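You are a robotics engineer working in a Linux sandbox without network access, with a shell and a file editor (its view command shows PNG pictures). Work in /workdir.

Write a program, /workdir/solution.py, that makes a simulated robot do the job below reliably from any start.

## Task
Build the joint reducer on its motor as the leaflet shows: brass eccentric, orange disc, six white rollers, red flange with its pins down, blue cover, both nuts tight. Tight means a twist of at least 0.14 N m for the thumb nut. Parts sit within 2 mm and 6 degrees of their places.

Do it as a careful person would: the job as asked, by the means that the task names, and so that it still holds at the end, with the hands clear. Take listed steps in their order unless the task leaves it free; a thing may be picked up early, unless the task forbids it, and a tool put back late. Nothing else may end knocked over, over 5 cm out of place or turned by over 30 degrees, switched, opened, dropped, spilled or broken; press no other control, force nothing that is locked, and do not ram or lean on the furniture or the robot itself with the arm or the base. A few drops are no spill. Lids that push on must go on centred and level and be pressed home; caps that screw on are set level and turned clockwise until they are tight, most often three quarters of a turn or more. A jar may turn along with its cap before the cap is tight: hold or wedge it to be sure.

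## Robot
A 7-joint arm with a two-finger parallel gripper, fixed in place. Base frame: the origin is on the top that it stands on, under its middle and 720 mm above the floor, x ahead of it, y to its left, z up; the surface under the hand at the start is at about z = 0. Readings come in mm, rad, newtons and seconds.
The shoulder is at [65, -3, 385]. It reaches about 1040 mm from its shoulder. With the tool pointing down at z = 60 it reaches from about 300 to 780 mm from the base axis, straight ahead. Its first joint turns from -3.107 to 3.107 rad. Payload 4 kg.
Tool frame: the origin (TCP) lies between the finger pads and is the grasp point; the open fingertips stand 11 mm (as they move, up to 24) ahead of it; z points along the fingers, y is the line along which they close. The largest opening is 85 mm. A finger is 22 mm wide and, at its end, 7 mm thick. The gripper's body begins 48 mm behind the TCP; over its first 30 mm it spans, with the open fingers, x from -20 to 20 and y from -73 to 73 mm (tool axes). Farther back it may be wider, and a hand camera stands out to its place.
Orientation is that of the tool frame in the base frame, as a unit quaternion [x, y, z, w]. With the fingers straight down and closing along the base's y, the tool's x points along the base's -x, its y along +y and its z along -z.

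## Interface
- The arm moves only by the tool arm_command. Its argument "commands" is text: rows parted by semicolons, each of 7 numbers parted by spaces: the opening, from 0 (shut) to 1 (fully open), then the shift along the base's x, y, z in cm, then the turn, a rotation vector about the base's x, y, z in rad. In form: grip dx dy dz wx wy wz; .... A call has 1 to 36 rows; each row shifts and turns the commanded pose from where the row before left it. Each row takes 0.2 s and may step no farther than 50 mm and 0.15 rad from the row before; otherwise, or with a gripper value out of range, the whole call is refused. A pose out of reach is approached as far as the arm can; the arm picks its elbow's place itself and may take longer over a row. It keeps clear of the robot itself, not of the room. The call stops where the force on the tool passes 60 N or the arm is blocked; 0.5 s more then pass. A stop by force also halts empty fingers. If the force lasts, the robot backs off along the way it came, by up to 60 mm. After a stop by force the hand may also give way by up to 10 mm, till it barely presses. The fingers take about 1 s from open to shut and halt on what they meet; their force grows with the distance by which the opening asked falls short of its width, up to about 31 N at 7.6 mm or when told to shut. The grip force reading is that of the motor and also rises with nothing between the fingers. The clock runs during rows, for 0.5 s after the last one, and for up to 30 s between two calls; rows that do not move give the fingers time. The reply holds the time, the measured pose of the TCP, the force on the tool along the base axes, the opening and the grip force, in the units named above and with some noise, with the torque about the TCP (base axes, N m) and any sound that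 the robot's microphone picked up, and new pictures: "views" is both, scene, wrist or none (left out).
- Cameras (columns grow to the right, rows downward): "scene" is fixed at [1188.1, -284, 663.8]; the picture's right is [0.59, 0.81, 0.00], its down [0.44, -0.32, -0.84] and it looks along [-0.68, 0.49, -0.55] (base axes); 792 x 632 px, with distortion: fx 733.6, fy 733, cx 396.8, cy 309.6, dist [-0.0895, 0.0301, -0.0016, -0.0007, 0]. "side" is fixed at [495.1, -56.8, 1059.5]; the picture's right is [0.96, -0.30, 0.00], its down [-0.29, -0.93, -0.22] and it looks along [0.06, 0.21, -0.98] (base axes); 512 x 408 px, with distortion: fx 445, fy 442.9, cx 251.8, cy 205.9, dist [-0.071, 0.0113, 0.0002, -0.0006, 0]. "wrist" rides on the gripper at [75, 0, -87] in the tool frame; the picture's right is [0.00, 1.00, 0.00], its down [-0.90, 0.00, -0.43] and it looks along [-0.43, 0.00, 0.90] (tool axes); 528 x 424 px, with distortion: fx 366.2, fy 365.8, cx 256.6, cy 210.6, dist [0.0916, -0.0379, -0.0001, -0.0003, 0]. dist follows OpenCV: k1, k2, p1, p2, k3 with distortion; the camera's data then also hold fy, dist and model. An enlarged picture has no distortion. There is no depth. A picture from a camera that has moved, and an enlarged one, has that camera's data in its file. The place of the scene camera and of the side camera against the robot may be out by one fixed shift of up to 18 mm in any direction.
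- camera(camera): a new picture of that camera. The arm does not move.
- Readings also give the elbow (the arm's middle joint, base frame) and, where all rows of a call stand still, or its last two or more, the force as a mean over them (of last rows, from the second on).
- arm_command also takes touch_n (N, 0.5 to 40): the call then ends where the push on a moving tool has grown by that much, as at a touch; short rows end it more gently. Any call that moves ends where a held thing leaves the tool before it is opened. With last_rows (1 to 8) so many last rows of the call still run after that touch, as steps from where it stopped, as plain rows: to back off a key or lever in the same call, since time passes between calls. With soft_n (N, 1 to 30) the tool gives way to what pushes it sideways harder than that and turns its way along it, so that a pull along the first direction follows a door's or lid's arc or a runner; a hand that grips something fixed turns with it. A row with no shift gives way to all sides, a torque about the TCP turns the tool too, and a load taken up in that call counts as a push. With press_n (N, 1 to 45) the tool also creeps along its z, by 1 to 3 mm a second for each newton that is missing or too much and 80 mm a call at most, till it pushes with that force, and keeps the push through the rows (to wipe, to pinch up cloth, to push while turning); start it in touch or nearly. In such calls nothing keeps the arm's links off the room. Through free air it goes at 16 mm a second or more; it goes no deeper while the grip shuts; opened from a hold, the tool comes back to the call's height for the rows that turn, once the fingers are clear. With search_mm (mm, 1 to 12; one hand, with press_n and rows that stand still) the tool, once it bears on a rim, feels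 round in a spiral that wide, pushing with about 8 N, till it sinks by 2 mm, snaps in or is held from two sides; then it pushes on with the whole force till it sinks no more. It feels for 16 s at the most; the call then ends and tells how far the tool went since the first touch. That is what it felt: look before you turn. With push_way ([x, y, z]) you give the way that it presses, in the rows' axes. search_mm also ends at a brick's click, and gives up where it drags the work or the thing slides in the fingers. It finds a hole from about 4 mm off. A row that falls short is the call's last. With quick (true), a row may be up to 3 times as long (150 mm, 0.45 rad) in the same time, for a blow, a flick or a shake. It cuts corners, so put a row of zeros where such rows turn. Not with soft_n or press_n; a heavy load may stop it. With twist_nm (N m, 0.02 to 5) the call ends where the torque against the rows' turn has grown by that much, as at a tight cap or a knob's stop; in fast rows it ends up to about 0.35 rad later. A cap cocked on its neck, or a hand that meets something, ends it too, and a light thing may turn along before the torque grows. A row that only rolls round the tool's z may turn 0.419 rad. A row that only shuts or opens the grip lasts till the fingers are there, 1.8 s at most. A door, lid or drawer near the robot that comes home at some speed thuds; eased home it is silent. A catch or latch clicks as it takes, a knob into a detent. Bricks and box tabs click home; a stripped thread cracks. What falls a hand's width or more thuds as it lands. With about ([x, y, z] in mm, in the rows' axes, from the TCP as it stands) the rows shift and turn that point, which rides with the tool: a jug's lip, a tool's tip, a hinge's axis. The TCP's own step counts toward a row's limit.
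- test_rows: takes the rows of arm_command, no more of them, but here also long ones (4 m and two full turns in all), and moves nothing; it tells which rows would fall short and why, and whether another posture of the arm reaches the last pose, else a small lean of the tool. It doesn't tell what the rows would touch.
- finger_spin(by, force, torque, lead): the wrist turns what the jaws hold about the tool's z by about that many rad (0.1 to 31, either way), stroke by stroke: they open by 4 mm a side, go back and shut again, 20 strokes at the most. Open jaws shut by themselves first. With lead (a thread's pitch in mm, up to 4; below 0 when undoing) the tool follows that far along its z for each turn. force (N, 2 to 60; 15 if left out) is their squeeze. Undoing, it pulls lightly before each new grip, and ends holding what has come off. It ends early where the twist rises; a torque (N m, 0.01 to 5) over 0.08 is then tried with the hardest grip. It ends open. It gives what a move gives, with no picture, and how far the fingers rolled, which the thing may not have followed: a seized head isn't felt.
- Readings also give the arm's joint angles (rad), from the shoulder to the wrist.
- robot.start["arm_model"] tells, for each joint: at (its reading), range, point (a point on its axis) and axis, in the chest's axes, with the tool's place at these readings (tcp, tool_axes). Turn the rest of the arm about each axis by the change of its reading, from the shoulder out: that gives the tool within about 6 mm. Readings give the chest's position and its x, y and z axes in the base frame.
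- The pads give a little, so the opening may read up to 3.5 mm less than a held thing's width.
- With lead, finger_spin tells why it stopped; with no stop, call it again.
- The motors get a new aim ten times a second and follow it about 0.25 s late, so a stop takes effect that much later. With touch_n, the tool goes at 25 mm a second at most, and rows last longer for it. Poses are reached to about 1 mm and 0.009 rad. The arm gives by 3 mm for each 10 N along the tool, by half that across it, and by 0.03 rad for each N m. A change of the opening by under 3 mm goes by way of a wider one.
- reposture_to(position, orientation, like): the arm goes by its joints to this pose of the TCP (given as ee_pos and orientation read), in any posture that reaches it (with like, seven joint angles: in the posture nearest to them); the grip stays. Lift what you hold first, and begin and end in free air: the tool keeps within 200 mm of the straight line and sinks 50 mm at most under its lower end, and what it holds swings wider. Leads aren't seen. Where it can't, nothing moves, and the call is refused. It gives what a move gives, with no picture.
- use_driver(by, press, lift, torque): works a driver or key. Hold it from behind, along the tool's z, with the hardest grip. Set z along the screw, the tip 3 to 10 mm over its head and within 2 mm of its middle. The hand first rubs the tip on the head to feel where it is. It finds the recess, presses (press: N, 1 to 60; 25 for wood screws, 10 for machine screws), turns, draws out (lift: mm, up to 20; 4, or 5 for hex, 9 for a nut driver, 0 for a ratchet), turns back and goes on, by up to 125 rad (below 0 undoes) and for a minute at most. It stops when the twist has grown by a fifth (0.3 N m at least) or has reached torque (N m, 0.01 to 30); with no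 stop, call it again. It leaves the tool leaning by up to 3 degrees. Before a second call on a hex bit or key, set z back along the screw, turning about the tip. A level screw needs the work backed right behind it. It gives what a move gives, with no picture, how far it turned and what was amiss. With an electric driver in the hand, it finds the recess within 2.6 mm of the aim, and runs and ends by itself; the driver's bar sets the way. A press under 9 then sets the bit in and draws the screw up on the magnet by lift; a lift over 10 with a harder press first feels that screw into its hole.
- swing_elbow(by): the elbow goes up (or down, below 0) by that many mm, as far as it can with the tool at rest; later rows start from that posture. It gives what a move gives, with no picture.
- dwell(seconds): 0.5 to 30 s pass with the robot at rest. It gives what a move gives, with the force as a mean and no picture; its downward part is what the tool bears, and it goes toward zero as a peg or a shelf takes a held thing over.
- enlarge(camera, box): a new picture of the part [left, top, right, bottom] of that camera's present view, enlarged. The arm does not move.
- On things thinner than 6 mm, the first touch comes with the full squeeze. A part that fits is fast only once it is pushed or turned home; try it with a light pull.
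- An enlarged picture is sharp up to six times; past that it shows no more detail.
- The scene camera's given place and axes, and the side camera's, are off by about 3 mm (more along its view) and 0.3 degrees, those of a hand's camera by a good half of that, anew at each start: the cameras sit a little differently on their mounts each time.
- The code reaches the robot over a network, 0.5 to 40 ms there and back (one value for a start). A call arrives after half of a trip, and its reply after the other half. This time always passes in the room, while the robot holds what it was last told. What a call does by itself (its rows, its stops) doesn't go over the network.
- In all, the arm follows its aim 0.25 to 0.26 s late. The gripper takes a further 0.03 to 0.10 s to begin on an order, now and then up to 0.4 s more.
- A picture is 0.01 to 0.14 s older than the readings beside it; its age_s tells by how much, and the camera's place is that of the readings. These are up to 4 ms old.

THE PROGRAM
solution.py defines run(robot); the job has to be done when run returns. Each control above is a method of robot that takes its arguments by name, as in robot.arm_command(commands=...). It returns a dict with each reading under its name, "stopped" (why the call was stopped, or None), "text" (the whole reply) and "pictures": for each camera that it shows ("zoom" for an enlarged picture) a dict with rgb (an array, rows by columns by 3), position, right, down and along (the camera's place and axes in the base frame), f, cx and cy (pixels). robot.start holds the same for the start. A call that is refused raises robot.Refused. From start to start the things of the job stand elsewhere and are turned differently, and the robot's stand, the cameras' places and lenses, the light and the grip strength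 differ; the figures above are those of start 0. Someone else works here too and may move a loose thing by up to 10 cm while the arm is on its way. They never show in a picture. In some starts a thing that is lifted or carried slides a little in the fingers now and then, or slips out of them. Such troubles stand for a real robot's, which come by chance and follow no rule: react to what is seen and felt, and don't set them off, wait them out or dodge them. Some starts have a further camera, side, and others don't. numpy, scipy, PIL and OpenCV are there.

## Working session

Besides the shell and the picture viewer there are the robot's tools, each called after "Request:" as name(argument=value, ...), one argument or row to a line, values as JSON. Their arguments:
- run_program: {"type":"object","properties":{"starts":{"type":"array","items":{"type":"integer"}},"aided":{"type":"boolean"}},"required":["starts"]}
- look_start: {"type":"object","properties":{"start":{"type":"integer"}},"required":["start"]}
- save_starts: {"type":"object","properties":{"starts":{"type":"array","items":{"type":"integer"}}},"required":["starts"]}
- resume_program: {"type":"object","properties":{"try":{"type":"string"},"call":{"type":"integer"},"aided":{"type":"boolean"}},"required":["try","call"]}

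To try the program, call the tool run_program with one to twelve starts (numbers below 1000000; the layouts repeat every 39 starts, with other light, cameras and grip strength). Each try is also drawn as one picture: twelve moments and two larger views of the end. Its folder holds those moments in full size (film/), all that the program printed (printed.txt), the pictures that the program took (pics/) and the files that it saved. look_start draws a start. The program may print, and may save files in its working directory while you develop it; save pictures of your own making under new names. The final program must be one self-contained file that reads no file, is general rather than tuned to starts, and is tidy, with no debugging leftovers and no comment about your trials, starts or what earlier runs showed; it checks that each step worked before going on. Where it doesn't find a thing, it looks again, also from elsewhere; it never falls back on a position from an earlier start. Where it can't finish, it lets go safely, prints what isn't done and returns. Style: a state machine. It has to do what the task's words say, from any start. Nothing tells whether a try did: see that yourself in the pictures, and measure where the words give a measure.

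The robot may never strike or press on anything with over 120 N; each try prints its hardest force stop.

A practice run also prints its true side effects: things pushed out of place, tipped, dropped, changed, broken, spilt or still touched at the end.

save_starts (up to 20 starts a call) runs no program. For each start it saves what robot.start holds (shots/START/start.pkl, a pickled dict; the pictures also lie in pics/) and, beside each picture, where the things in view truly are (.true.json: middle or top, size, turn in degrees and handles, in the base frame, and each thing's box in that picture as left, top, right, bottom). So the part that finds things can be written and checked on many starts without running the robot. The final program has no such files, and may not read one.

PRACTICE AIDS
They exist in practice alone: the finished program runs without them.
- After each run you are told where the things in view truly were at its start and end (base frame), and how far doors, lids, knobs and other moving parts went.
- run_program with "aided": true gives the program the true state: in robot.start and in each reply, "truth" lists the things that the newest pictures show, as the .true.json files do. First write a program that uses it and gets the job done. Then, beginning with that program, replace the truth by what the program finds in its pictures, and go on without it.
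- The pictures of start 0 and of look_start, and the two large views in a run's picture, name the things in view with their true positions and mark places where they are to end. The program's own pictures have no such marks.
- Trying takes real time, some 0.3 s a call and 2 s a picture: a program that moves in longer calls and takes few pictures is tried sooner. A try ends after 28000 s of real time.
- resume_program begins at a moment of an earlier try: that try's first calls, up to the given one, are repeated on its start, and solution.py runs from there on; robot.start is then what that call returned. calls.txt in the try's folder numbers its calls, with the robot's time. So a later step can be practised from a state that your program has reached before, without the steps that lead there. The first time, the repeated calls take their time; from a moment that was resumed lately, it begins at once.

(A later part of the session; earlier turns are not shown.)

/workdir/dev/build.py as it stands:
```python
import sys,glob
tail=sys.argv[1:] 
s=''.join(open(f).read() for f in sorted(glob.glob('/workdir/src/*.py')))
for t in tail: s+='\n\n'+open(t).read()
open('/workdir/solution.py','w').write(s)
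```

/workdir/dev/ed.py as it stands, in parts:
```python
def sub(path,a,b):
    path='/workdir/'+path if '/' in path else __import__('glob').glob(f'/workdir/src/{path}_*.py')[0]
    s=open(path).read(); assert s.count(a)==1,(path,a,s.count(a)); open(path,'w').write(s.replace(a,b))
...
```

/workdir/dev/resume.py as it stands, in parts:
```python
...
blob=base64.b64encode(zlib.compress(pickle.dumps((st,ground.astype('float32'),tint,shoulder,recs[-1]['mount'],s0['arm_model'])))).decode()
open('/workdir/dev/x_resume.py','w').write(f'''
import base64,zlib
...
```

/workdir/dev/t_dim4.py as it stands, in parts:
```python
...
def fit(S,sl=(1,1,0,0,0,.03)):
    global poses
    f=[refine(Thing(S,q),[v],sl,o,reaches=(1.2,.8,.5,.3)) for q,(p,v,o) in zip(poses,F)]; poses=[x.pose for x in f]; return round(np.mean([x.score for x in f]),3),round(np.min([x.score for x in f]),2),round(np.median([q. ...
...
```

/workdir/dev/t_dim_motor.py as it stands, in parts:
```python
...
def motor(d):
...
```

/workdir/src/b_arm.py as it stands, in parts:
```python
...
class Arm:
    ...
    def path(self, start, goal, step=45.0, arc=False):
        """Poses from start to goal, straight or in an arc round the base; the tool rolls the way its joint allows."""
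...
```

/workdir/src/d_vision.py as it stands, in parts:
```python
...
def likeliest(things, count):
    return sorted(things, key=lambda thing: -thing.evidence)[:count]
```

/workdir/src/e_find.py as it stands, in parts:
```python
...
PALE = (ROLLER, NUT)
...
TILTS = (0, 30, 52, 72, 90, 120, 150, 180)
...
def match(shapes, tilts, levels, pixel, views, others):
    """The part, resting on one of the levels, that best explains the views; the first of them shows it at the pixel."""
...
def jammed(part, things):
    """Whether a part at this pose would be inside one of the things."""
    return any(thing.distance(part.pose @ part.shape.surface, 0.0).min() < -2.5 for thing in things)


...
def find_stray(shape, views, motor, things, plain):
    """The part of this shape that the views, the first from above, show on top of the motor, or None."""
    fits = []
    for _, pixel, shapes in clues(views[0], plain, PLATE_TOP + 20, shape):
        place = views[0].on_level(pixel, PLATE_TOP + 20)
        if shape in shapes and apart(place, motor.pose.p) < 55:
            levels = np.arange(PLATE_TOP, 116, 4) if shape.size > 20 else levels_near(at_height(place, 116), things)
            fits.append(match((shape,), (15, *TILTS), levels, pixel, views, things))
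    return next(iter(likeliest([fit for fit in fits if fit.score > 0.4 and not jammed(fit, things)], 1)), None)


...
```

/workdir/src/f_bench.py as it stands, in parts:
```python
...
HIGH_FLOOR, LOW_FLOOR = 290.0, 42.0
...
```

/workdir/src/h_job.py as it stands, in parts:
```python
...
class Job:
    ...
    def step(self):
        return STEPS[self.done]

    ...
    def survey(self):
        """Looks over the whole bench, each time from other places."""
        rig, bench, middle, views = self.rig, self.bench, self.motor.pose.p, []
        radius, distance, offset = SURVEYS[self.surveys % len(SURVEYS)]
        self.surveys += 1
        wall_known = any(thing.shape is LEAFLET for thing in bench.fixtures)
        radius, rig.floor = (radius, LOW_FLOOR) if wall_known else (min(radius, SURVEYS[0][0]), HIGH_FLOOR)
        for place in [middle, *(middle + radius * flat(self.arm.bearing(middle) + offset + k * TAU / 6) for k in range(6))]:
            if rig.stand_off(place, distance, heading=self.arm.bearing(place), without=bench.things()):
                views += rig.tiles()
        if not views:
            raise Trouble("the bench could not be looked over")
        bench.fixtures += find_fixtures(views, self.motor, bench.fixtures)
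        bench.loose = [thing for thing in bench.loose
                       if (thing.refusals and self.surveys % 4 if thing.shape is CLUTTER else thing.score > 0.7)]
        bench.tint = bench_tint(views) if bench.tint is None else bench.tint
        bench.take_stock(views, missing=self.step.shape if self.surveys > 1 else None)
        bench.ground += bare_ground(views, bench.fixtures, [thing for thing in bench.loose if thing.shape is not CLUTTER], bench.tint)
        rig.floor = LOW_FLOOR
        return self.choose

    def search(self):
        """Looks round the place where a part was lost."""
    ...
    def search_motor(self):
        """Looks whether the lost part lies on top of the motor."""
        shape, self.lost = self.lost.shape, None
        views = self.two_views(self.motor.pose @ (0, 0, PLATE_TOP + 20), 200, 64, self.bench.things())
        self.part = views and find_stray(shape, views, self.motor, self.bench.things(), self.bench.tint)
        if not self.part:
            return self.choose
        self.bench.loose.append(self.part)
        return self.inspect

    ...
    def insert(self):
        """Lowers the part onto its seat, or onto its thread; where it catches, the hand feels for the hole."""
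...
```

```bash
cd /workdir && cat dev/ed.py && cat > /tmp/e1.py <<'EOF'
import sys; sys.path.insert(0,'/workdir/dev')
from ed import *
sub('e','''            fits.append(match((shape,), (15, *TILTS), levels, pixel, views, things))
    return next(iter(likeliest([fit for fit in fits if fit.score > 0.4 and not jammed(fit, things)], 1)), None)''',
'''            fit = match((shape,), (15, *TILTS), levels, pixel, views, things)
            if fit.score > 0.4 and not (shape in PALE and jammed(fit, things)):
                fits.append(fit)
    return max(fits, key=lambda fit: fit.evidence, default=None)''')
sub('h','''        rig.floor = LOW_FLOOR
        return self.choose

    def search(self):''','''        rig.floor = LOW_FLOOR
        return self.choose if any(thing.shape is self.step.shape for thing in bench.loose) else self.search_motor

    def search(self):''')
sub('h','''        """Looks whether the lost part lies on top of the motor."""
        shape, self.lost = self.lost.shape, None''','''        """Looks whether the missing part lies on top of the motor."""
        shape, self.lost = (self.lost or self.step).shape, None''')
EOF
python3 /tmp/e1.py; cat dev/t_plan.py; cat dev/t_pl2.py
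```

```text
def sub(path,a,b):
    path='/workdir/'+path if '/' in path else __import__('glob').glob(f'/workdir/src/{path}_*.py')[0]
    s=open(path).read(); assert s.count(a)==1,(path,a,s.count(a)); open(path,'w').write(s.replace(a,b))
def between(path,a,b,new):
    path='/workdir/'+path if '/' in path else __import__('glob').glob(f'/workdir/src/{path}_*.py')[0]
    s=open(path).read(); i=s.index(a); j=s.index(b,i) if b else len(s); open(path,'w').write(s[:i]+new+s[j:])
from lib import *
SH={s.name:s for s in (MOTOR,PEDESTAL,LEAFLET,PEG_BOARD,DISC_HOLDER,CLUTTER,ECCENTRIC,DISC,ROLLER,FLANGE,COVER,NUT)}
class Fake:
    def __init__(s,n): s.start=pickle.load(open(f'/workdir/shots/{n}/start.pkl','rb'))
def one(r):
    T,P,D=pickle.load(open(f'/workdir/my/bench_{r}.pkl','rb')); T=[Thing(SH[n],Pose(p,R),s) for n,p,R,s in T]
    job=Job(Fake(r.split('start')[1])); b=job.bench; job.motor=T[0]; job.rig.floor=LOW_FLOOR
    b.loose=[t for t in T if t.shape is CLUTTER or isinstance(t.shape,Part)]; b.fixtures=[t for t in T if t not in b.loose]
    among=cv2.convexHull(np.float32([t.pose.p[:2] for t in T if t.shape is not CLUTTER]))
    b.ground=[(p,d) for p,d in zip(P,D) if d>20 and cv2.pointPolygonTest(among,p[:2].tolist(),True)>-30]
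    out=[]
    for job.done in range(12):
        job.choose(); part=job.part; o=f'{part.shape.name[:3]}'
        for k in range(4):
            t0=time.time(); st=job.planner.straight_grasp(part,job.seat)
            if st: o+=f' S{st.merit:.1f}'*int(k>0 or st.merit<1.1)+' lean'*int(st.pose.axis[2]>-.99)+(f'({time.time()-t0:.0f}s)' if time.time()-t0>4 else ''); break
            st=job.planner.regrasp(part)
            if not st: o+=f' NONE{part.pose.p.round()}t{np.degrees(angle_between(part.pose.axis,UP)):.0f} spots{len(job.planner.free_spots(part))}'; break
            b.loose.remove(part); held=Thing(part.shape,st.pose.inverse()@part.pose); job.arm.pose=st.hover
            put=job.planner.setting_down(held,st.width); new=Thing(part.shape,put.pose@held.pose)
            if new.shape.reversible and new.pose.axis[2]<-.5: new.pose=new.pose@Pose(np.zeros(3),DOWNWARD)
            ln=lambda p:np.degrees(np.arctan2(p.R[2,0],-p.R[2,2]))
            o+=f' R[t{np.degrees(angle_between(part.pose.axis,UP)):.0f}>{np.degrees(angle_between(new.pose.axis,UP)):.0f} l{ln(st.pose):.0f}>{ln(put.pose):.0f} m{st.merit:.1f} {time.time()-t0:.0f}s]'
            part=new; b.loose.append(part)
        b.loose.remove(part); b.fitted.append(Thing(part.shape,job.seat)); out.append(o)
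    return r[4:]+' '+' | '.join(out)
if __name__=='__main__':
    from multiprocessing import Pool
    with Pool(2) as p:
        for x in p.imap(one,sys.argv[1:] or [r for r in RUNS if '32' not in r]): print(x,flush=True)
from lib2 import *
def rep(job,p,tag):
    t0=time.time(); pl=job.planner; st=pl.regrasp(p)
    if not st: print(tag,'NONE',round(time.time()-t0)); return None
    held=Thing(p.shape,st.pose.inverse()@p.pose); job.arm.pose=st.hover; job.bench.loose.remove(p); sd=pl.setting_down(held,st.width)
    L=lambda q:round(np.degrees(np.arctan2(q.R[2,0],-q.R[2,2])))
    if not sd: print(tag,'no setting'); return None
    q=sd.pose@held.pose; print(tag,f'w{st.width:.0f} o{st.opening:.0f} lean{L(st.pose)} m{st.merit:.2f} h{held.pose.p.round(0)} -> lean{L(sd.pose)} m{sd.merit:.2f} tilt{np.degrees(angle_between(q.axis,UP)):.0f}',q.p.round(0),f'{time.time()-t0:.0f}s')
    n=toppled(Thing(p.shape,q)); t=np.degrees(angle_between(n.pose.axis,UP))
    if p.shape is FLANGE and 100<t<135:
        Rr=turn(unit(np.cross(UP,q.axis))*np.radians(116-t))@q.R; n=Thing(FLANGE,Pose(at_height(q.p,-(FLANGE.surface@Rr[2]).min()),Rr))
    job.bench.loose.append(n); return n
R=Run('022_start272')
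job=R.job(416,'plan'); p=job.part
def chain(job,p,tag):
    for k in range(4):
        p=rep(job,p,f'{tag}.{k}')
        if p is None or (p.pose.axis[2]>.99): break
chain(job,p,'272')
rng=np.random.default_rng(0)
for shape,tilt in ((FLANGE,116),):
    job=R.job(416,'plan'); job.bench.loose=[t for t in job.bench.loose if t.shape is not shape]
    while True:
        g,room=job.bench.ground[rng.integers(len(job.bench.ground))]
        if job.bench.clearance(g[None]+35*UP,floor=-50)>=30 and job.bench.clearance(g[None]+5*UP,floor=-50)>=30 and room>50: break
    Rr=turn_z(rng.uniform(0,TAU))@turn([0,np.radians(tilt),0])@turn_z(np.pi); p=Thing(shape,Pose(at_height(g,-(shape.surface@Rr[2]).min()),Rr)); job.bench.loose.append(p)
    chain(job,p,f'{shape.name}{tilt}@{g[:2].round()}')
```

```bash
cd /workdir/dev && export OMP_NUM_THREADS=1 OPENBLAS_NUM_THREADS=1 && time python3 t_plan.py && python3 t_pl2.py
```

```text
multiprocessing.pool.RemoteTraceback: 
"""
Traceback (most recent call last):
  File "/workdir/dev/t_plan.py", line 19, in one
    b.loose.remove(part); held=Thing(part.shape,st.pose.inverse()@part.pose); job.arm.pose=st.hover
    ~~~~~~~~~~~~~~^^^^^^
ValueError: list.remove(x): x not in list
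"""

The above exception was the direct cause of the following exception:

Traceback (most recent call last):
  File "/workdir/dev/t_plan.py", line 30, in <module>
    for x in p.imap(one,sys.argv[1:] or [r for r in RUNS if '32' not in r]): print(x,flush=True)
             ~~~~~~^^^^^^^^^^^^^^^^^^^^^^^^^^^^^^^^^^^^^^^^^^^^^^^^^^^^^^^^
ValueError: list.remove(x): x not in list

real	0m24.770s
user	0m48.406s
sys	0m0.135s
```

```bash
cd /workdir/dev && export OMP_NUM_THREADS=1 OPENBLAS_NUM_THREADS=1 && sed -i 's/job.rig.floor=LOW_FLOOR$/job.rig.floor=LOW_FLOOR; job.twist=0/' t_plan.py && time python3 t_plan.py && python3 t_pl2.py
```

```text
start0 ecc | dis | rol | rol | rol | rol R[t0>0 l15>15 m1.8 4s] S1.8 | rol R[t0>0 l-15>-15 m1.8 3s] S1.8 | rol R[t88>0 l-35>57 m0.9 4s] S1.8 | fla | cov R[t0>0 l30>30 m1.5 3s] S1.8 | nut | nut
start27 ecc lean | dis R[t0>0 l-15>-15 m1.8 1s] S1.3 | rol R[t0>0 l-15>-15 m1.8 4s] S1.7 | rol R[t0>0 l-15>-15 m1.8 3s] S1.7 | rol lean | rol lean | rol | rol R[t0>0 l-15>-15 m1.5 3s] S1.4 | fla R[t0>0 l-28>-28 m1.7 12s] S1.5 | cov R[t0>0 l-15>-15 m1.6 7s] S1.4 | nut R[t0>0 l-28>-28 m1.8 5s] S1.7 | nut
start10 ecc R[t92>0 l-28>60 m1.0 2s] S1.8 | dis | rol | rol R[t0>0 l0>0 m1.5 9s] S1.8 | rol | rol | rol | rol | fla | cov R[t0>0 l-35>-35 m1.5 2s] S1.8 | nut | nut
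start2 ecc | dis | rol R[t0>0 l-15>-15 m1.8 12s] S1.8 | rol | rol | rol | rol R[t0>0 l-15>-15 m1.7 3s] S1.8 | rol | fla | cov R[t0>0 l30>30 m1.8 3s] S1.8 | nut | nut
start20 ecc | dis | rol R[t0>0 l-15>-15 m1.8 3s] S1.8 | rol R[t0>0 l-15>-15 m1.7 3s] S1.8 | rol R[t0>0 l-15>-15 m1.3 5s] S1.8 | rol | rol | rol R[t0>0 l-28>-28 m1.5 2s] S1.4 | fla | cov | nut | nut R[t0>0 l-35>-35 m1.5 5s] S1.5
start24 ecc | dis | rol | rol R[t0>0 l-15>-15 m1.7 3s] S1.8 | rol | rol | rol R[t0>0 l-15>-15 m1.8 3s] S1.8 | rol | fla | cov R[t0>0 l15>15 m1.7 6s] S1.8 | nut | nut R[t0>0 l-28>-28 m1.7 2s] S1.8
start25 ecc R[t91>90 l-15>-15 m0.9 4s] R[t90>0 l-28>62 m1.1 4s] S1.8 | dis R[t0>0 l15>15 m1.8 1s] S1.5 | rol | rol | rol | rol | rol | rol R[t0>0 l-15>-15 m1.4 3s] S1.8 | fla | cov R[t0>0 l55>55 m1.3 1s] S1.8 | nut | nut R[t0>0 l-15>-15 m1.8 10s] S1.8
start26 ecc R[t0>0 l45>45 m1.4 3s] S1.8 | dis | rol | rol | rol | rol | rol | rol R[t0>0 l-15>-15 m1.7 3s] S1.7 | fla | cov R[t0>0 l-28>-28 m1.5 4s] S1.8 | nut | nut
start3 ecc R[t0>0 l15>15 m1.2 4s] S1.8 | dis | rol | rol | rol R[t0>0 l-15>-15 m1.8 3s] S1.5 | rol | rol R[t0>0 l-15>-15 m1.7 3s] S1.5 | rol | fla | cov R[t0>0 l30>30 m1.5 2s] S1.8 | nut | nut R[t75>90 l-15>-0 m1.5 3s] R[t90>0 l-28>62 m1.8 3s] S1.8
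start36 ecc R[t0>0 l-15>-15 m1.0 5s] S1.8 | dis | rol S1.0 | rol R[t0>0 l0>0 m1.4 12s] S1.8 | rol | rol | rol | rol R[t0>0 l-15>-15 m1.5 3s] S1.6 | fla | cov R[t0>0 l30>30 m1.5 3s] S1.8 | nut | nut
start5 ecc R[t91>0 l-28>61 m1.0 2s] S1.8 | dis R[t0>0 l30>30 m1.6 1s] S1.5 | rol | rol | rol | rol | rol | rol R[t92>90 l0>-2 m1.0 3s] R[t90>0 l-28>62 m1.0 2s] S1.8 | fla R[t0>0 l45>45 m1.5 2s] S1.8 | cov | nut | nut
start6 ecc R[t0>0 l30>30 m1.4 2s] S1.8 | dis | rol | rol | rol | rol | rol | rol R[t0>0 l-15>-15 m1.6 3s] S1.8 | fla | cov R[t0>0 l-28>-28 m1.5 3s] S1.8 | nut | nut R[t180>180 l0>-0 m1.6 21s] R[t180>90 l62>-28 m1.0 19s] R[t90>0 l-28>62 m1.8 2s] S1.8
start9 ecc | dis | rol | rol | rol | rol | rol | rol | fla | cov R[t0>0 l45>45 m1.5 2s] S1.8 | nut | nut R[t151>90 l-2>61 m0.9 2s] R[t90>0 l-35>55 m1.8 2s] S1.8
272.0 w45 o54 lean2 m1.75 h[-6. -0. 19.] -> lean1 m1.75 tilt116 [272. 352.  19.] 7s
272.1 w22 o31 lean-46 m1.38 h[-10.   0.  23.] -> lean70 m1.45 tilt0 [576. -24.  20.] 9s
flange116@[664. -16.].0 w22 o31 lean-35 m1.75 h[-11.   0.  20.] -> lean69 m1.41 tilt12 [584. -16.  23.] 8s
real	3m52.473s
user	7m8.719s
sys	0m0.264s
```

```bash
cd /workdir && python3 dev/build.py dev/hooks.py
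```

```text
(no output)
```

Request:
run_program(
  starts=[353,354,356,360,362,363,373,377],
  aided=true,
)

```text
start 353: the program ran to its end; ended at 1094 s after 502 calls; force stops 0; side effects: none; picture: runs/029_start353/film.png
truly, at the start (base frame, mm): brass eccentric middle [467.0, 408.0, 6.0], turned 113.0 degrees; lobed disc middle [695.0, 305.0, 22.0], turned 5.0 degrees; ring roller middle [651.0, 391.0, 10.0], turned 106.0 degrees; ring roller middle [485.0, 111.0, 10.0], turned 112.0 degrees; ring roller middle [578.0, 263.0, 18.0], turned -23.0 degrees; ring roller middle [423.0, 374.0, 10.0], turned -144.0 degrees; ring roller middle [286.0, 342.0, 10.0], turned -143.0 degrees; ring roller middle [320.0, 151.0, 10.0], turned -45.0 degrees; output flange middle [767.0, 146.0, 20.0], turned 120.0 degrees; reducer cover middle [818.0, 379.0, 9.0], turned -175.0 degrees; thumb nut middle [551.0, 384.0, 13.0], turned -115.0 degrees; thumb nut middle [339.0, 402.0, 13.0], turned -98.0 degrees; peg holder middle [360.0, 265.0, 8.0], turned 0.0 degrees; power connector middle [195.0, 240.0, 11.0], turned -5.0 degrees; disc holder middle [691.0, 274.0, 11.0], turned -10.0 degrees; reducer leaflet middle [558.0, 542.0, 133.0], turned 2.0 degrees
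truly, at the end (base frame, mm): brass eccentric middle [528.0, 255.0, 78.0], turned 1.0 degrees; lobed disc middle [526.0, 255.0, 77.0], turned 0.0 degrees; ring roller middle [558.0, 256.0, 82.0], turned 2.0 degrees; ring roller middle [508.0, 226.0, 82.0], turned 6.0 degrees; ring roller middle [492.0, 256.0, 82.0], turned -128.0 degrees; ring roller middle [541.0, 226.0, 82.0], turned 141.0 degrees; ring roller middle [509.0, 284.0, 82.0], turned -156.0 degrees; ring roller middle [541.0, 284.0, 82.0], turned 105.0 degrees; output flange middle [525.0, 255.0, 95.0], turned 72.0 degrees; reducer cover middle [525.0, 255.0, 101.0], turned -119.0 degrees; thumb nut middle [558.0, 255.0, 111.0], turned 142.0 degrees; thumb nut middle [492.0, 255.0, 111.0], turned -155.0 degrees; disc holder middle [691.0, 274.0, 11.0], turned -10.0 degrees; reducer leaflet middle [558.0, 542.0, 133.0], turned 2.0 degrees; peg holder middle [360.0, 265.0, 8.0], turned 0.0 degrees
The reducer is built.
calls 502 cpu 120 10:pick:rs did not get the nut 11:inspect:nut where one was seen

start 354: the program ran to its end; ended at 1215 s after 600 calls; force stops 0; side effects: none; picture: runs/029_start354/film.png
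truly, at the start (base frame, mm): brass eccentric middle [815.0, 203.0, 6.0], turned 100.0 degrees; lobed disc middle [655.0, 183.0, 22.0], turned -14.0 degrees; ring roller middle [397.0, 371.0, 10.0], turned -132.0 degrees; ring roller middle [382.0, 60.0, 10.0], turned -177.0 degrees; ring roller middle [424.0, 440.0, 10.0], turned 78.0 degrees; ring roller middle [255.0, 353.0, 10.0], turned -44.0 degrees; ring roller middle [323.0, 119.0, 10.0], turned 91.0 degrees; ring roller middle [471.0, 164.0, 10.0], turned 44.0 degrees; output flange middle [545.0, 400.0, 20.0], turned 42.0 degrees; reducer cover middle [830.0, 394.0, 9.0], turned 58.0 degrees; thumb nut middle [274.0, 304.0, 11.0], turned 63.0 degrees; thumb nut middle [522.0, 90.0, 13.0], turned -71.0 degrees; peg holder middle [360.0, 265.0, 8.0], turned 0.0 degrees; power connector middle [195.0, 240.0, 11.0], turned -5.0 degrees; reducer leaflet middle [446.0, 574.0, 133.0], turned -1.0 degrees; plug-in relay middle [145.0, 310.0, 17.0], turned 6.0 degrees
truly, at the end (base frame, mm): brass eccentric middle [528.0, 255.0, 78.0], turned 0.0 degrees; lobed disc middle [527.0, 254.0, 77.0], turned 72.0 degrees; ring roller middle [508.0, 227.0, 82.0], turned -70.0 degrees; ring roller middle [541.0, 227.0, 82.0], turned -57.0 degrees; ring roller middle [558.0, 255.0, 82.0], turned 94.0 degrees; ring roller middle [542.0, 284.0, 82.0], turned -14.0 degrees; ring roller middle [492.0, 255.0, 82.0], turned -61.0 degrees; output flange middle [525.0, 255.0, 95.0], turned -71.0 degrees; reducer cover middle [525.0, 256.0, 101.0], turned -60.0 degrees; thumb nut middle [558.0, 255.0, 111.0], turned -68.0 degrees; thumb nut middle [492.0, 255.0, 111.0], turned -100.0 degrees; disc holder middle [641.0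, 154.0, 11.0], turned -29.0 degrees; peg holder middle [360.0, 265.0, 8.0], turned 0.0 degrees; reducer leaflet middle [446.0, 574.0, 133.0], turned -1.0 degrees
The reducer is built.
calls 600 cpu 137 0:pick: not get the eccentric 0:inspect:ric where one was seen 5:carry:ped out of the fingers

start 356: the program ran to its end; ended at 1100 s after 517 calls; force stops 0; side effects: none; picture: runs/029_start356/film.png
truly, at the start (base frame, mm): brass eccentric middle [508.0, 299.0, 9.0], turned 0.0 degrees; lobed disc middle [855.0, 306.0, 22.0], turned -22.0 degrees; ring roller middle [519.0, 340.0, 10.0], turned -3.0 degrees; ring roller middle [553.0, 216.0, 19.0], turned -95.0 degrees; ring roller middle [560.0, 325.0, 10.0], turned -101.0 degrees; ring roller middle [416.0, 125.0, 10.0], turned -30.0 degrees; ring roller middle [757.0, 142.0, 10.0], turned -142.0 degrees; ring roller middle [594.0, 241.0, 7.0], turned 88.0 degrees; output flange middle [983.0, 155.0, 20.0], turned 81.0 degrees; reducer cover middle [654.0, 350.0, 9.0], turned 60.0 degrees; thumb nut middle [412.0, 293.0, 13.0], turned -114.0 degrees; thumb nut middle [521.0, 84.0, 13.0], turned 66.0 degrees
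truly, at the end (base frame, mm): brass eccentric middle [678.0, 206.0, 78.0], turned 2.0 degrees; lobed disc middle [676.0, 206.0, 77.0], turned 0.0 degrees; ring roller middle [708.0, 205.0, 82.0], turned -17.0 degrees; ring roller middle [642.0, 205.0, 82.0], turned -155.0 degrees; ring roller middle [691.0, 176.0, 82.0], turned -160.0 degrees; ring roller middle [692.0, 234.0, 82.0], turned 73.0 degrees; ring roller middle [659.0, 177.0, 82.0], turned 112.0 degrees; ring roller middle [658.0, 234.0, 82.0], turned -47.0 degrees; output flange middle [675.0, 205.0, 95.0], turned 144.0 degrees; reducer cover middle [675.0, 205.0, 101.0], turned 1.0 degrees; thumb nut middle [708.0, 205.0, 111.0], turned -163.0 degrees; thumb nut middle [642.0, 205.0, 111.0], turned 31.0 degrees; peg holder middle [522.0, 218.0, 8.0], turned 0.0 degrees; disc holder middle [838.0, 280.0, 11.0], turned -37.0 degrees; reducer leaflet middle [675.0, 529.0, 133.0], turned 0.0 degrees
The reducer is built.
calls 517 cpu 112

start 360: the program ran to its end; ended at 1074 s after 463 calls; force stops 0; side effects: none; picture: runs/029_start360/film.png
truly, at the start (base frame, mm): brass eccentric middle [550.0, -49.0, 6.0], turned 103.0 degrees; lobed disc middle [672.0, -256.0, 22.0], turned -29.0 degrees; ring roller middle [376.0, -256.0, 10.0], turned 148.0 degrees; ring roller middle [572.0, -17.0, 10.0], turned 109.0 degrees; ring roller middle [647.0, -392.0, 10.0], turned 62.0 degrees; ring roller middle [507.0, 58.0, 10.0], turned -119.0 degrees; ring roller middle [425.0, 42.0, 10.0], turned 82.0 degrees; ring roller middle [445.0, -220.0, 10.0], turned 153.0 degrees; output flange middle [572.0, -487.0, 20.0], turned -113.0 degrees; reducer cover middle [881.0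, -354.0, 9.0], turned 162.0 degrees; thumb nut middle [450.0, -157.0, 17.0], turned 71.0 degrees; thumb nut middle [619.0, -120.0, 13.0], turned 38.0 degrees; peg holder middle [442.0, -67.0, 8.0], turned -45.0 degrees; power connector middle [308.0, 32.0, 11.0], turned -50.0 degrees; motor connector middle [258.0, 60.0, 11.0], turned -42.0 degrees; disc holder middle [652.0, -280.0, 11.0], turned -44.0 degrees
truly, at the end (base frame, mm): brass eccentric middle [553.0, -193.0, 78.0], turned -44.0 degrees; lobed disc middle [551.0, -193.0, 77.0], turned 25.0 degrees; ring roller middle [520.0, -199.0, 82.0], turned -16.0 degrees; ring roller middle [575.0, -214.0, 82.0], turned 66.0 degrees; ring roller middle [543.0, -223.0, 82.0], turned -44.0 degrees; ring roller middle [583.0, -182.0, 82.0], turned 76.0 degrees; ring roller middle [560.0, -159.0, 82.0], turned 37.0 degrees; ring roller middle [528.0, -168.0, 82.0], turned 17.0 degrees; output flange middle [551.0, -191.0, 95.0], turned 94.0 degrees; reducer cover middle [551.0, -190.0, 101.0], turned 135.0 degrees; thumb nut middle [575.0, -214.0, 111.0], turned -166.0 degrees; thumb nut middle [528.0, -168.0, 111.0], turned -44.0 degrees; disc holder middle [652.0, -280.0, 11.0], turned -43.0 degrees; reducer leaflet middle [768.0, -13.0, 133.0], turned -47.0 degrees; peg holder middle [442.0, -67.0, 8.0], turned -45.0 degrees
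The reducer is built.
calls 463 cpu 117 4:carry:ped out of the fingers 11:pick: free way for the hand

start 362: the program ran to its end; ended at 1036 s after 449 calls; force stops 0; side effects: none; picture: runs/029_start362/film.png
truly, at the start (base frame, mm): brass eccentric middle [391.0, 496.0, 6.0], turned -22.0 degrees; lobed disc middle [383.0, 694.0, 22.0], turned 62.0 degrees; ring roller middle [279.0, 258.0, 10.0], turned -146.0 degrees; ring roller middle [294.0, 663.0, 10.0], turned 99.0 degrees; ring roller middle [190.0, 583.0, 10.0], turned -45.0 degrees; ring roller middle [284.0, 732.0, 10.0], turned 15.0 degrees; ring roller middle [168.0, 638.0, 10.0], turned -7.0 degrees; ring roller middle [168.0, 501.0, 10.0], turned 137.0 degrees; output flange middle [320.0, 441.0, 20.0], turned 20.0 degrees; reducer cover middle [511.0, 513.0, 9.0], turned 60.0 degrees; thumb nut middle [398.0, 425.0, 13.0], turned 149.0 degrees; thumb nut middle [126.0, 363.0, 22.0], turned -23.0 degrees
truly, at the end (base frame, mm): brass eccentric middle [264.0, 554.0, 78.0], turned 45.0 degrees; lobed disc middle [264.0, 555.0, 77.0], turned -99.0 degrees; ring roller middle [230.0, 560.0, 82.0], turned -175.0 degrees; ring roller middle [271.0, 520.0, 82.0], turned 23.0 degrees; ring roller middle [239.0, 528.0, 82.0], turned 17.0 degrees; ring roller middle [285.0, 575.0, 82.0], turned -59.0 degrees; ring roller middle [294.0, 543.0, 82.0], turned -21.0 degrees; ring roller middle [253.0, 583.0, 82.0], turned 63.0 degrees; output flange middle [262.0, 552.0, 95.0], turned -27.0 degrees; reducer cover middle [262.0, 552.0, 101.0], turned 105.0 degrees; thumb nut middle [238.0, 528.0, 111.0], turned 158.0 degrees; thumb nut middle [285.0, 575.0, 111.0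], turned -14.0 degrees; disc holder middle [407.0, 674.0, 11.0], turned 47.0 degrees; reducer leaflet middle [87.0, 833.0, 133.0], turned 46.0 degrees; peg holder middle [112.0, 409.0, 8.0], turned 47.0 degrees
The reducer is built.
calls 449 cpu 117 3:pick:did not get the roller 6:inspect:ler where one was seen

start 363: the program ran to its end; ended at 973 s after 441 calls; force stops 0; side effects: none; picture: runs/029_start363/film.png
truly, at the start (base frame, mm): brass eccentric middle [386.0, 118.0, 6.0], turned -174.0 degrees; lobed disc middle [752.0, 337.0, 22.0], turned 17.0 degrees; ring roller middle [619.0, 142.0, 10.0], turned 7.0 degrees; ring roller middle [565.0, 102.0, 10.0], turned 66.0 degrees; ring roller middle [450.0, 378.0, 10.0], turned -26.0 degrees; ring roller middle [654.0, 179.0, 10.0], turned -122.0 degrees; ring roller middle [640.0, 383.0, 10.0], turned 42.0 degrees; ring roller middle [694.0, 127.0, 10.0], turned -40.0 degrees; output flange middle [554.0, 151.0, 20.0], turned 177.0 degrees; reducer cover middle [825.0, 152.0, 9.0], turned 151.0 degrees; thumb nut middle [529.0, 359.0, 13.0], turned 130.0 degrees; thumb nut middle [433.0, 426.0, 13.0], turned 55.0 degrees; peg holder middle [410.0, 265.0, 8.0], turned 0.0 degrees; reducer leaflet middle [499.0, 567.0, 133.0], turned 3.0 degrees; power connector middle [245.0, 240.0, 11.0], turned -5.0 degrees; plug-in relay middle [195.0, 310.0, 17.0], turned 6.0 degrees
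truly, at the end (base frame, mm): brass eccentric middle [577.0, 255.0, 78.0], turned 1.0 degrees; lobed disc middle [576.0, 256.0, 77.0], turned 0.0 degrees; ring roller middle [559.0, 226.0, 82.0], turned -4.0 degrees; ring roller middle [592.0, 227.0, 82.0], turned 21.0 degrees; ring roller middle [591.0, 284.0, 82.0], turned -144.0 degrees; ring roller middle [542.0, 255.0, 82.0], turned 133.0 degrees; ring roller middle [608.0, 255.0, 82.0], turned -48.0 degrees; ring roller middle [558.0, 284.0, 82.0], turned 80.0 degrees; output flange middle [575.0, 256.0, 95.0], turned 72.0 degrees; reducer cover middle [575.0, 255.0, 101.0], turned 61.0 degrees; thumb nut middle [542.0, 255.0, 111.0], turned 45.0 degrees; thumb nut middle [608.0, 255.0, 111.0], turned 19.0 degrees; disc holder middle [754.0, 305.0, 11.0], turned 2.0 degrees; peg holder middle [410.0, 265.0, 8.0], turned 0.0 degrees; reducer leaflet middle [499.0, 567.0, 133.0], turned 3.0 degrees
The reducer is built.
calls 441 cpu 98

start 373: the program ran to its end; ended at 1269 s after 594 calls; force stops 0; side effects: none; picture: runs/029_start373/film.png
truly, at the start (base frame, mm): brass eccentric middle [578.0, 78.0, 6.0], turned 147.0 degrees; lobed disc middle [856.0, 281.0, 22.0], turned 18.0 degrees; ring roller middle [771.0, 183.0, 10.0], turned -69.0 degrees; ring roller middle [632.0, 324.0, 10.0], turned -122.0 degrees; ring roller middle [805.0, 62.0, 10.0], turned -32.0 degrees; ring roller middle [544.0, 269.0, 10.0], turned 51.0 degrees; ring roller middle [384.0, 237.0, 10.0], turned 173.0 degrees; ring roller middle [787.0, 236.0, 10.0], turned 58.0 degrees; output flange middle [696.0, 49.0, 20.0], turned -50.0 degrees; reducer cover middle [714.0, 335.0, 9.0],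 turned 172.0 degrees; thumb nut middle [587.0, 281.0, 13.0], turned 74.0 degrees; thumb nut middle [583.0, 347.0, 13.0], turned 122.0 degrees; mainboard leaflet middle [145.0, 529.0, 133.0], turned 0.0 degrees; plug-in relay middle [295.0, 260.0, 17.0], turned 6.0 degrees; power connector middle [345.0, 190.0, 11.0], turned -5.0 degrees; motor connector middle [290.0, 175.0, 11.0], turned 3.0 degrees
truly, at the end (base frame, mm): brass eccentric middle [678.0, 205.0, 78.0], turned 0.0 degrees; lobed disc middle [679.0, 204.0, 77.0], turned 144.0 degrees; ring roller middle [658.0, 234.0, 82.0], turned 71.0 degrees; ring roller middle [691.0, 176.0, 82.0], turned 107.0 degrees; ring roller middle [708.0, 205.0, 82.0], turned -151.0 degrees; ring roller middle [642.0, 205.0, 82.0], turned -39.0 degrees; ring roller middle [692.0, 234.0, 82.0], turned -109.0 degrees; ring roller middle [658.0, 176.0, 82.0], turned -16.0 degrees; output flange middle [676.0, 205.0, 95.0], turned -144.0 degrees; reducer cover middle [675.0, 205.0, 101.0], turned 59.0 degrees; thumb nut middle [642.0, 205.0, 111.0], turned 39.0 degrees; thumb nut middle [708.0, 205.0, 111.0], turned 70.0 degrees; peg holder middle [496.0, 137.0, 8.0], turned -15.0 degrees; disc holder middle [859.0, 249.0, 11.0], turned 3.0 degrees; reducer leaflet middle [687.0, 509.0, 133.0], turned 2.0 degrees
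The reducer is built.
calls 594 cpu 149 3:set_down:ped out of the fingers 4:carry:ped out of the fingers 4:verify:ler is not on its seat 7:inspect:ler where one was seen 8:carry:ped out of the fingers

start 377: the program ran to its end; ended at 1047 s after 484 calls; force stops 0; side effects: none; picture: runs/029_start377/film.png
truly, at the start (base frame, mm): brass eccentric middle [825.0, 235.0, 12.0], turned 24.0 degrees; lobed disc middle [665.0, 307.0, 22.0], turned 16.0 degrees; ring roller middle [541.0, 379.0, 10.0], turned -51.0 degrees; ring roller middle [219.0, 316.0, 10.0], turned -178.0 degrees; ring roller middle [589.0, 159.0, 10.0], turned 13.0 degrees; ring roller middle [392.0, 371.0, 10.0], turned 50.0 degrees; ring roller middle [398.0, 414.0, 10.0], turned 78.0 degrees; ring roller middle [623.0, 399.0, 10.0], turned -123.0 degrees; output flange middle [707.0, 133.0, 20.0], turned -4.0 degrees; reducer cover middle [823.0, 270.0, 9.0], turned 21.0 degrees; thumb nut middle [505.0, 133.0, 13.0], turned -31.0 degrees; thumb nut middle [471.0, 404.0, 13.0], turned -166.0 degrees; peg holder middle [360.0, 265.0, 8.0], turned 0.0 degrees; disc holder middle [667.0, 275.0, 11.0], turned 1.0 degrees; reducer leaflet middle [506.0, 555.0, 133.0], turned -5.0 degrees
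truly, at the end (base frame, mm): brass eccentric middle [528.0, 255.0, 78.0], turned 1.0 degrees; lobed disc middle [527.0, 254.0, 77.0], turned 72.0 degrees; ring roller middle [558.0, 256.0, 82.0], turned -53.0 degrees; ring roller middle [509.0, 284.0, 82.0], turned -73.0 degrees; ring roller middle [492.0, 256.0, 82.0], turned 177.0 degrees; ring roller middle [509.0, 227.0, 82.0], turned -67.0 degrees; ring roller middle [541.0, 284.0, 82.0], turned 167.0 degrees; ring roller middle [541.0, 226.0, 82.0], turned -141.0 degrees; output flange middle [525.0, 255.0, 95.0], turned -72.0 degrees; reducer cover middle [525.0, 255.0, 101.0], turned -120.0 degrees; thumb nut middle [492.0, 255.0, 111.0], turned -58.0 degrees; thumb nut middle [558.0, 255.0, 111.0], turned 150.0 degrees; disc holder middle [667.0, 275.0, 11.0], turned 1.0 degrees; peg holder middle [360.0, 265.0, 8.0], turned 0.0 degrees; reducer leaflet middle [506.0, 555.0, 133.0], turned -5.0 degrees
The reducer is built.
calls 484 cpu 118 2:inspect:ler where one was seen 9:set_down:ped out of the fingers
```

```bash
cd /workdir && python3 dev/digest.py 029; cat dev/t_yaw.py
```

```text
## 029_start353
   UNTWIST [432.7 225.6 301.2] [ 0.2  0.4 -0.5  1.7  0.2  1.1  2.4]
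   312 arm_command {'push_way': [0, 0, -1], 'press_n': 5} p [527.9 255.8 106. ] w 22.7 |
   404-412 [10] pick 0s !!! Trouble: the fingers did not get the nut
   438-443 [11] inspect 4s !!! Trouble: there is no nut where one was seen
   stock + nut[490 380  11]t69s65  -
   ident e75 d83 r71 r68 r67 r72 r71 r73 r71 r72 f78 c79 c85 n61 n52 r2 n62 n70 | held min 0.46 | ver 76 77 68 71 70 68 66 58 73 71 57 60 | spin 14.8 15.7 6.94! 14.6 15.7 6.96! | srch 68:it sank and bear 142:it sank and bear s4.6/4.8 s1.1/0.8 p12/0.3 433:it sank and bear
## 029_start354
   UNTWIST [394.4 263.6 313.2] [ 0.5  0.4 -0.2  1.7  0.1  1.1  2.4]
   51-60 [0] pick 0s !!! Trouble: the fingers did not get the eccentric
   61-66 [0] inspect 2s !!! Trouble: there is no eccentric where one was seen
   stock + ecce[868 121   7]t0s81  -
   267-268 [5] carry 1s !!! Dropped: the part slipped out of the fingers
   stock + roll[408 440  10]t0s89  -
   381 arm_command {'push_way': [0, 0, -1], 'press_n': 5} p [527.  255.5 105.9] w 22.9 |
   394 arm_command {'push_way': [0, 0, -1], 'press_n': 5} p [527.6 255.3 106. ] w 23.0 |
   408 arm_command {'push_way': [0, 0, -1], 'press_n': 5} p [527.5 255.8 105.9] w 24.0 |
   419 arm_command {'push_way': [0, 0, -1], 'press_n': 5} p [527.8 255.1 106. ] w 22.6 |
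   431 arm_command {'push_way': [0, 0, -1], 'press_n': 5} p [527.3 255.6 106.1] w 22.6 |
   held 458 [-0.3  0.4 35.4] d [0.1 0.  4.9] [-0.  -0.3 -0.6] s0.69 w21.7 err[-1.2  1.3  0.8] truetilt 1 < 456-460 [8] carry 2s 
   ident e74 e1 e72 e78 d82 r72 r73 r73 r69 r72 r72 r78 r71 r72 f80 c79 c82 n59 n60 n72 | held min 0.46 | ver 74 78 70 66 63 69 65 62 73 72 55 60 | spin 15.0 15.7 6.51! 14.6 15.7 6.94! | srch s7.4/8.1 s6.9/6.1 s5.2/6.1 s3.4/5.1 s2.9/3.1 s0.6/0.1 p78/-0.1 540: 594:it sank and bear
## 029_start356
   UNTWIST [ 524.4 -139.6  332.8] [ 0.2  0.6  0.9  1.5 -0.4  1.3 -2.5]
   held 99 [-2.  -0.1 20.9] d [-2.1 -0.1 -0.2] [-0.  -0.3  0.4] s0.64 w17.6 err[-1.1  1.1  0.1] truetilt 0 < 90-100 [0] pick 0s 
   held 127 [-16.6   0.1  13.2] d [ 0.1 -0.2 -0.1] [ 0.2 -3.7 -0.3] s0.78 w54.2 err[-1.3 -1.2  0.4] truetilt 0 < 125-133 [1] set_down 1s 
   held 305 [-9.8  0.1 19. ] d [-0.3  0.1  0.1] [-0.   0.3 -0. ] s0.37 w13.9 err[-0.7 -0.1 -0.1] truetilt 90 < 295-306 [7] pick 0s 
   375 arm_command {'push_way': [0, 0, -1], 'press_n': 5} p [678.2 205.5 105.9] w 22.1 |
   ident e68 e78 e65 d84 d81 r72 r70 r69 r73 r68 r74 r73 r73 f80 f78 c80 n57 n59 | held min 0.37 | ver 77 73 64 69 67 63 65 61 72 71 54 59 | spin 14.8 15.7 6.96! 14.4 15.7 6.96! | srch 182:it sank and bear 286:it sank and bear s2.9/3.0 s1.7/2.0 p6/-0.3 483:it sank and bear
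## 029_start360
   UNTWIST [ 314.8 -278.7  289.4] [-0.8  0.3  0.1  1.9 -0.   0.9 -2.3]
   159-160 [4] carry 1s !!! Dropped: the part slipped out of the fingers
   stock + roll[ 641 -372   10]t0s81  -
   stock + roll[ 931 -441   10]t63s51  -
   385-386 [11] pick 1s !!! NoWay: there is no free way for the hand
   ident e66 d80 r73 r69 r70 r70 r71 r70 r64 f78 c81 c84 n62 n66 n67 n59 n65 | held min 0.43 | ver 71 75 68 70 70 66 67 60 72 74 56 60 | spin 15.1 15.7 6.51! 14.8 15.7 6.96! | srch 65:it sank and bear 90:it sank and bear 270:it sank and bear s0.6/0.9 p67/0.0
## 029_start362
   UNTWIST [478.8 177.  289.3] [-0.   0.5 -0.7  1.6  0.4  1.1  2.4]
   stock +   - roll[239 589  17]t70s48
   157-165 [3] pick 0s !!! Trouble: the fingers did not get the roller
   261-266 [6] inspect 4s !!! Trouble: there is no roller where one was seen
   stock + roll[231 440  10]t0s77  -
   ident e81 d80 d81 r67 r60 r70 r71 r72 r72 r1 r76 r70 r75 f76 c81 n57 n57 | held min 0.47 | ver 78 75 66 71 69 65 65 62 74 74 55 61 | spin 15.0 15.7 7.20! 14.8 15.7 7.19! | srch 77:it sank and bear s1.1/-0.2 p56/0.4 415:it sank and bear
## 029_start363
   UNTWIST [435.  323.4 390.4] [ 0.6  0.5 -0.1  1.3  0.1  1.4  2.4]
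   ident e81 e76 d79 d82 r74 r72 r63 r73 r72 r74 f76 c78 c82 n59 n60 | held min 0.47 | ver 75 76 68 66 69 68 64 61 74 71 54 58 | spin 15.0 15.7 6.51! 14.8 15.7 6.94! | srch 196:it sank and bear s1.1/1.0 p69/-0.1 377:it sank and bear
## 029_start373
   UNTWIST [356.1 418.9 296.6] [ 0.9  0.6 -0.1  1.4  0.1  1.1  2.1]
   held 84 [-0.   0.2 19. ] d [ 0.9 -0.3 -1.8] [0.  2.6 0.1] s0.78 w54.7 err[1.2 2.5 2.2] truetilt 1 < 82-92 [1] set_down 1s 
   held 108 [ 2.1  0.5 18. ] d [0.1 0.7 0.6] [ 0.4 -4.   0. ] s0.63 w54.4 err[-0.3  1.2  0.1] truetilt 3 < 106-110 [1] carry 1s 
   157-158 [3] set_down 0s !!! Dropped: the part slipped out of the fingers
   stock + roll[643  26   6]t86s79  -
   228-229 [4] carry 1s !!! Dropped: the part slipped out of the fingers
   229-230 [4] verify 0s !!! Trouble: the roller is not on its seat
   stock + roll[659 274   9]t0s76 roll[629 245   9]t78s63  -
   stock + roll[664 247  17]t101s53  -
   stock + nut[284 267  10]t69s49 clut[295 180   0]  - roll[281 255  10]t75s54
   335-340 [7] inspect 7s !!! Trouble: there is no roller where one was seen
   395 arm_command {'push_way': [0, 0, -1], 'press_n': 5} p [678.5 205.4 106. ] w 23.7 |
   405 arm_command {'push_way': [0, 0, -1], 'press_n': 5} p [678.4 205.8 105.8] w 23.0 |
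   420 arm_command {'push_way': [0, 0, -1], 'press_n': 5} p [678.1 205.1 105.8] w 23.2 |
   431 arm_command {'push_way': [0, 0, -1], 'press_n': 5} p [678.6 205.3 105.8] w 23.2 |
   459-460 [8] carry 0s !!! Dropped: the part slipped out of the fingers
   stock + flan[693  99  18]t0s84  -
   stock +   - roll[664 247  17]t101s53
   ident e74 d82 d83 r70 r71 r71 r69 r67 r70 r70 r71 r72 r35 r73 r68 f77 f82 c78 c80 n64 n58 | held min 0.46 | ver 74 75 67 64 17 64 60 58 61 75 71 56 60 | spin 15.0 12.3 9.65! 14.4 15.7 6.96! | srch 208:it sank and bear 255:it sank and bear 386:it sank and bear s4.0/4.0 s3.4/4.0 s4.0/4.0 s2.9/3.0 s0.0/-0.0 p58/-0.0 p33/-0.2 557:
## 029_start377
   UNTWIST [501.7 206.3 347.8] [ 0.   0.6 -0.7  1.4  0.4  1.3  2.4]
   119-124 [2] inspect 3s !!! Trouble: there is no roller where one was seen
   stock + roll[500 419  10]t0s82  -
   stock + roll[139 293  11]t56s58  - roll[136 302  10]t73s61
   held 308 [-1.1  0.1 27.4] d [-1.9  0.1  0. ] [-0.2  0.1 -0. ] s0.50 w13.3 err[-0.8 -1.4  0.1] truetilt 0 < 298-309 [7] pick 0s 
   372-373 [9] set_down 0s !!! Dropped: the part slipped out of the fingers
   stock + cove[823 273   8]t0s88  -
   ident e75 e81 d81 n7 r73 r67 r72 r74 r74 r78 r71 f79 c87 c85 c83 n58 n64 | held min 0.48 | ver 72 71 64 71 67 66 61 62 73 71 57 61 | spin 15.0 15.7 6.51! 14.6 15.7 6.96! | srch 210:it sank and bear 236:it sank and bear 264:it sank and bear s1.1/1.0 p32/0.3
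from lib2 import *
for run in sorted(os.path.basename(f) for a in sys.argv[1:] for f in glob.glob(f'/workdir/runs/{a}*')):
    if not os.path.exists(f'/workdir/runs/{run}/views.pkl'): continue
    R=Run(run)
    if len(R.states[-1]['fix'])<2: continue
    m=th(R.states[-1]['fix'][1]); my=round(np.degrees(m.pose.yaw)/15)*15+180; out=[]
    for name,k0,per in (('brass eccentric',0,360),('lobed disc',1,72),('output flange',8,72)):
        last=None; o=[]
        for r in R.recs:
            st=R.state(r['n']-1)
            if st['done']<k0 or (st['done']==k0 and st['state'] not in('carry','insert','verify')): continue
            for t in r['truth']:
                if t['name']==name:
                    k=(t['yaw']-my+per/2)%per-per/2
                    if last is None or abs(k-last)>.9: o.append(f"{st['done']}{st['state'][:1]}:{k:.0f}"); last=k
        out.append(name.split()[1][:3]+' '+' '.join(o))
    L=open(f'/workdir/runs/{run}/log.txt').read().split('\n')
    ins=[(m.pose.R.T@np.array(l[l.index('s [')+3:-1].split(),float)).round(1).tolist()+['S']*('search_mm' in L[i-1]) for i,l in enumerate(L) if '[1] insert' in l and '!!!' not in l]
    print(run[4:],' | '.join(out),ins)
```

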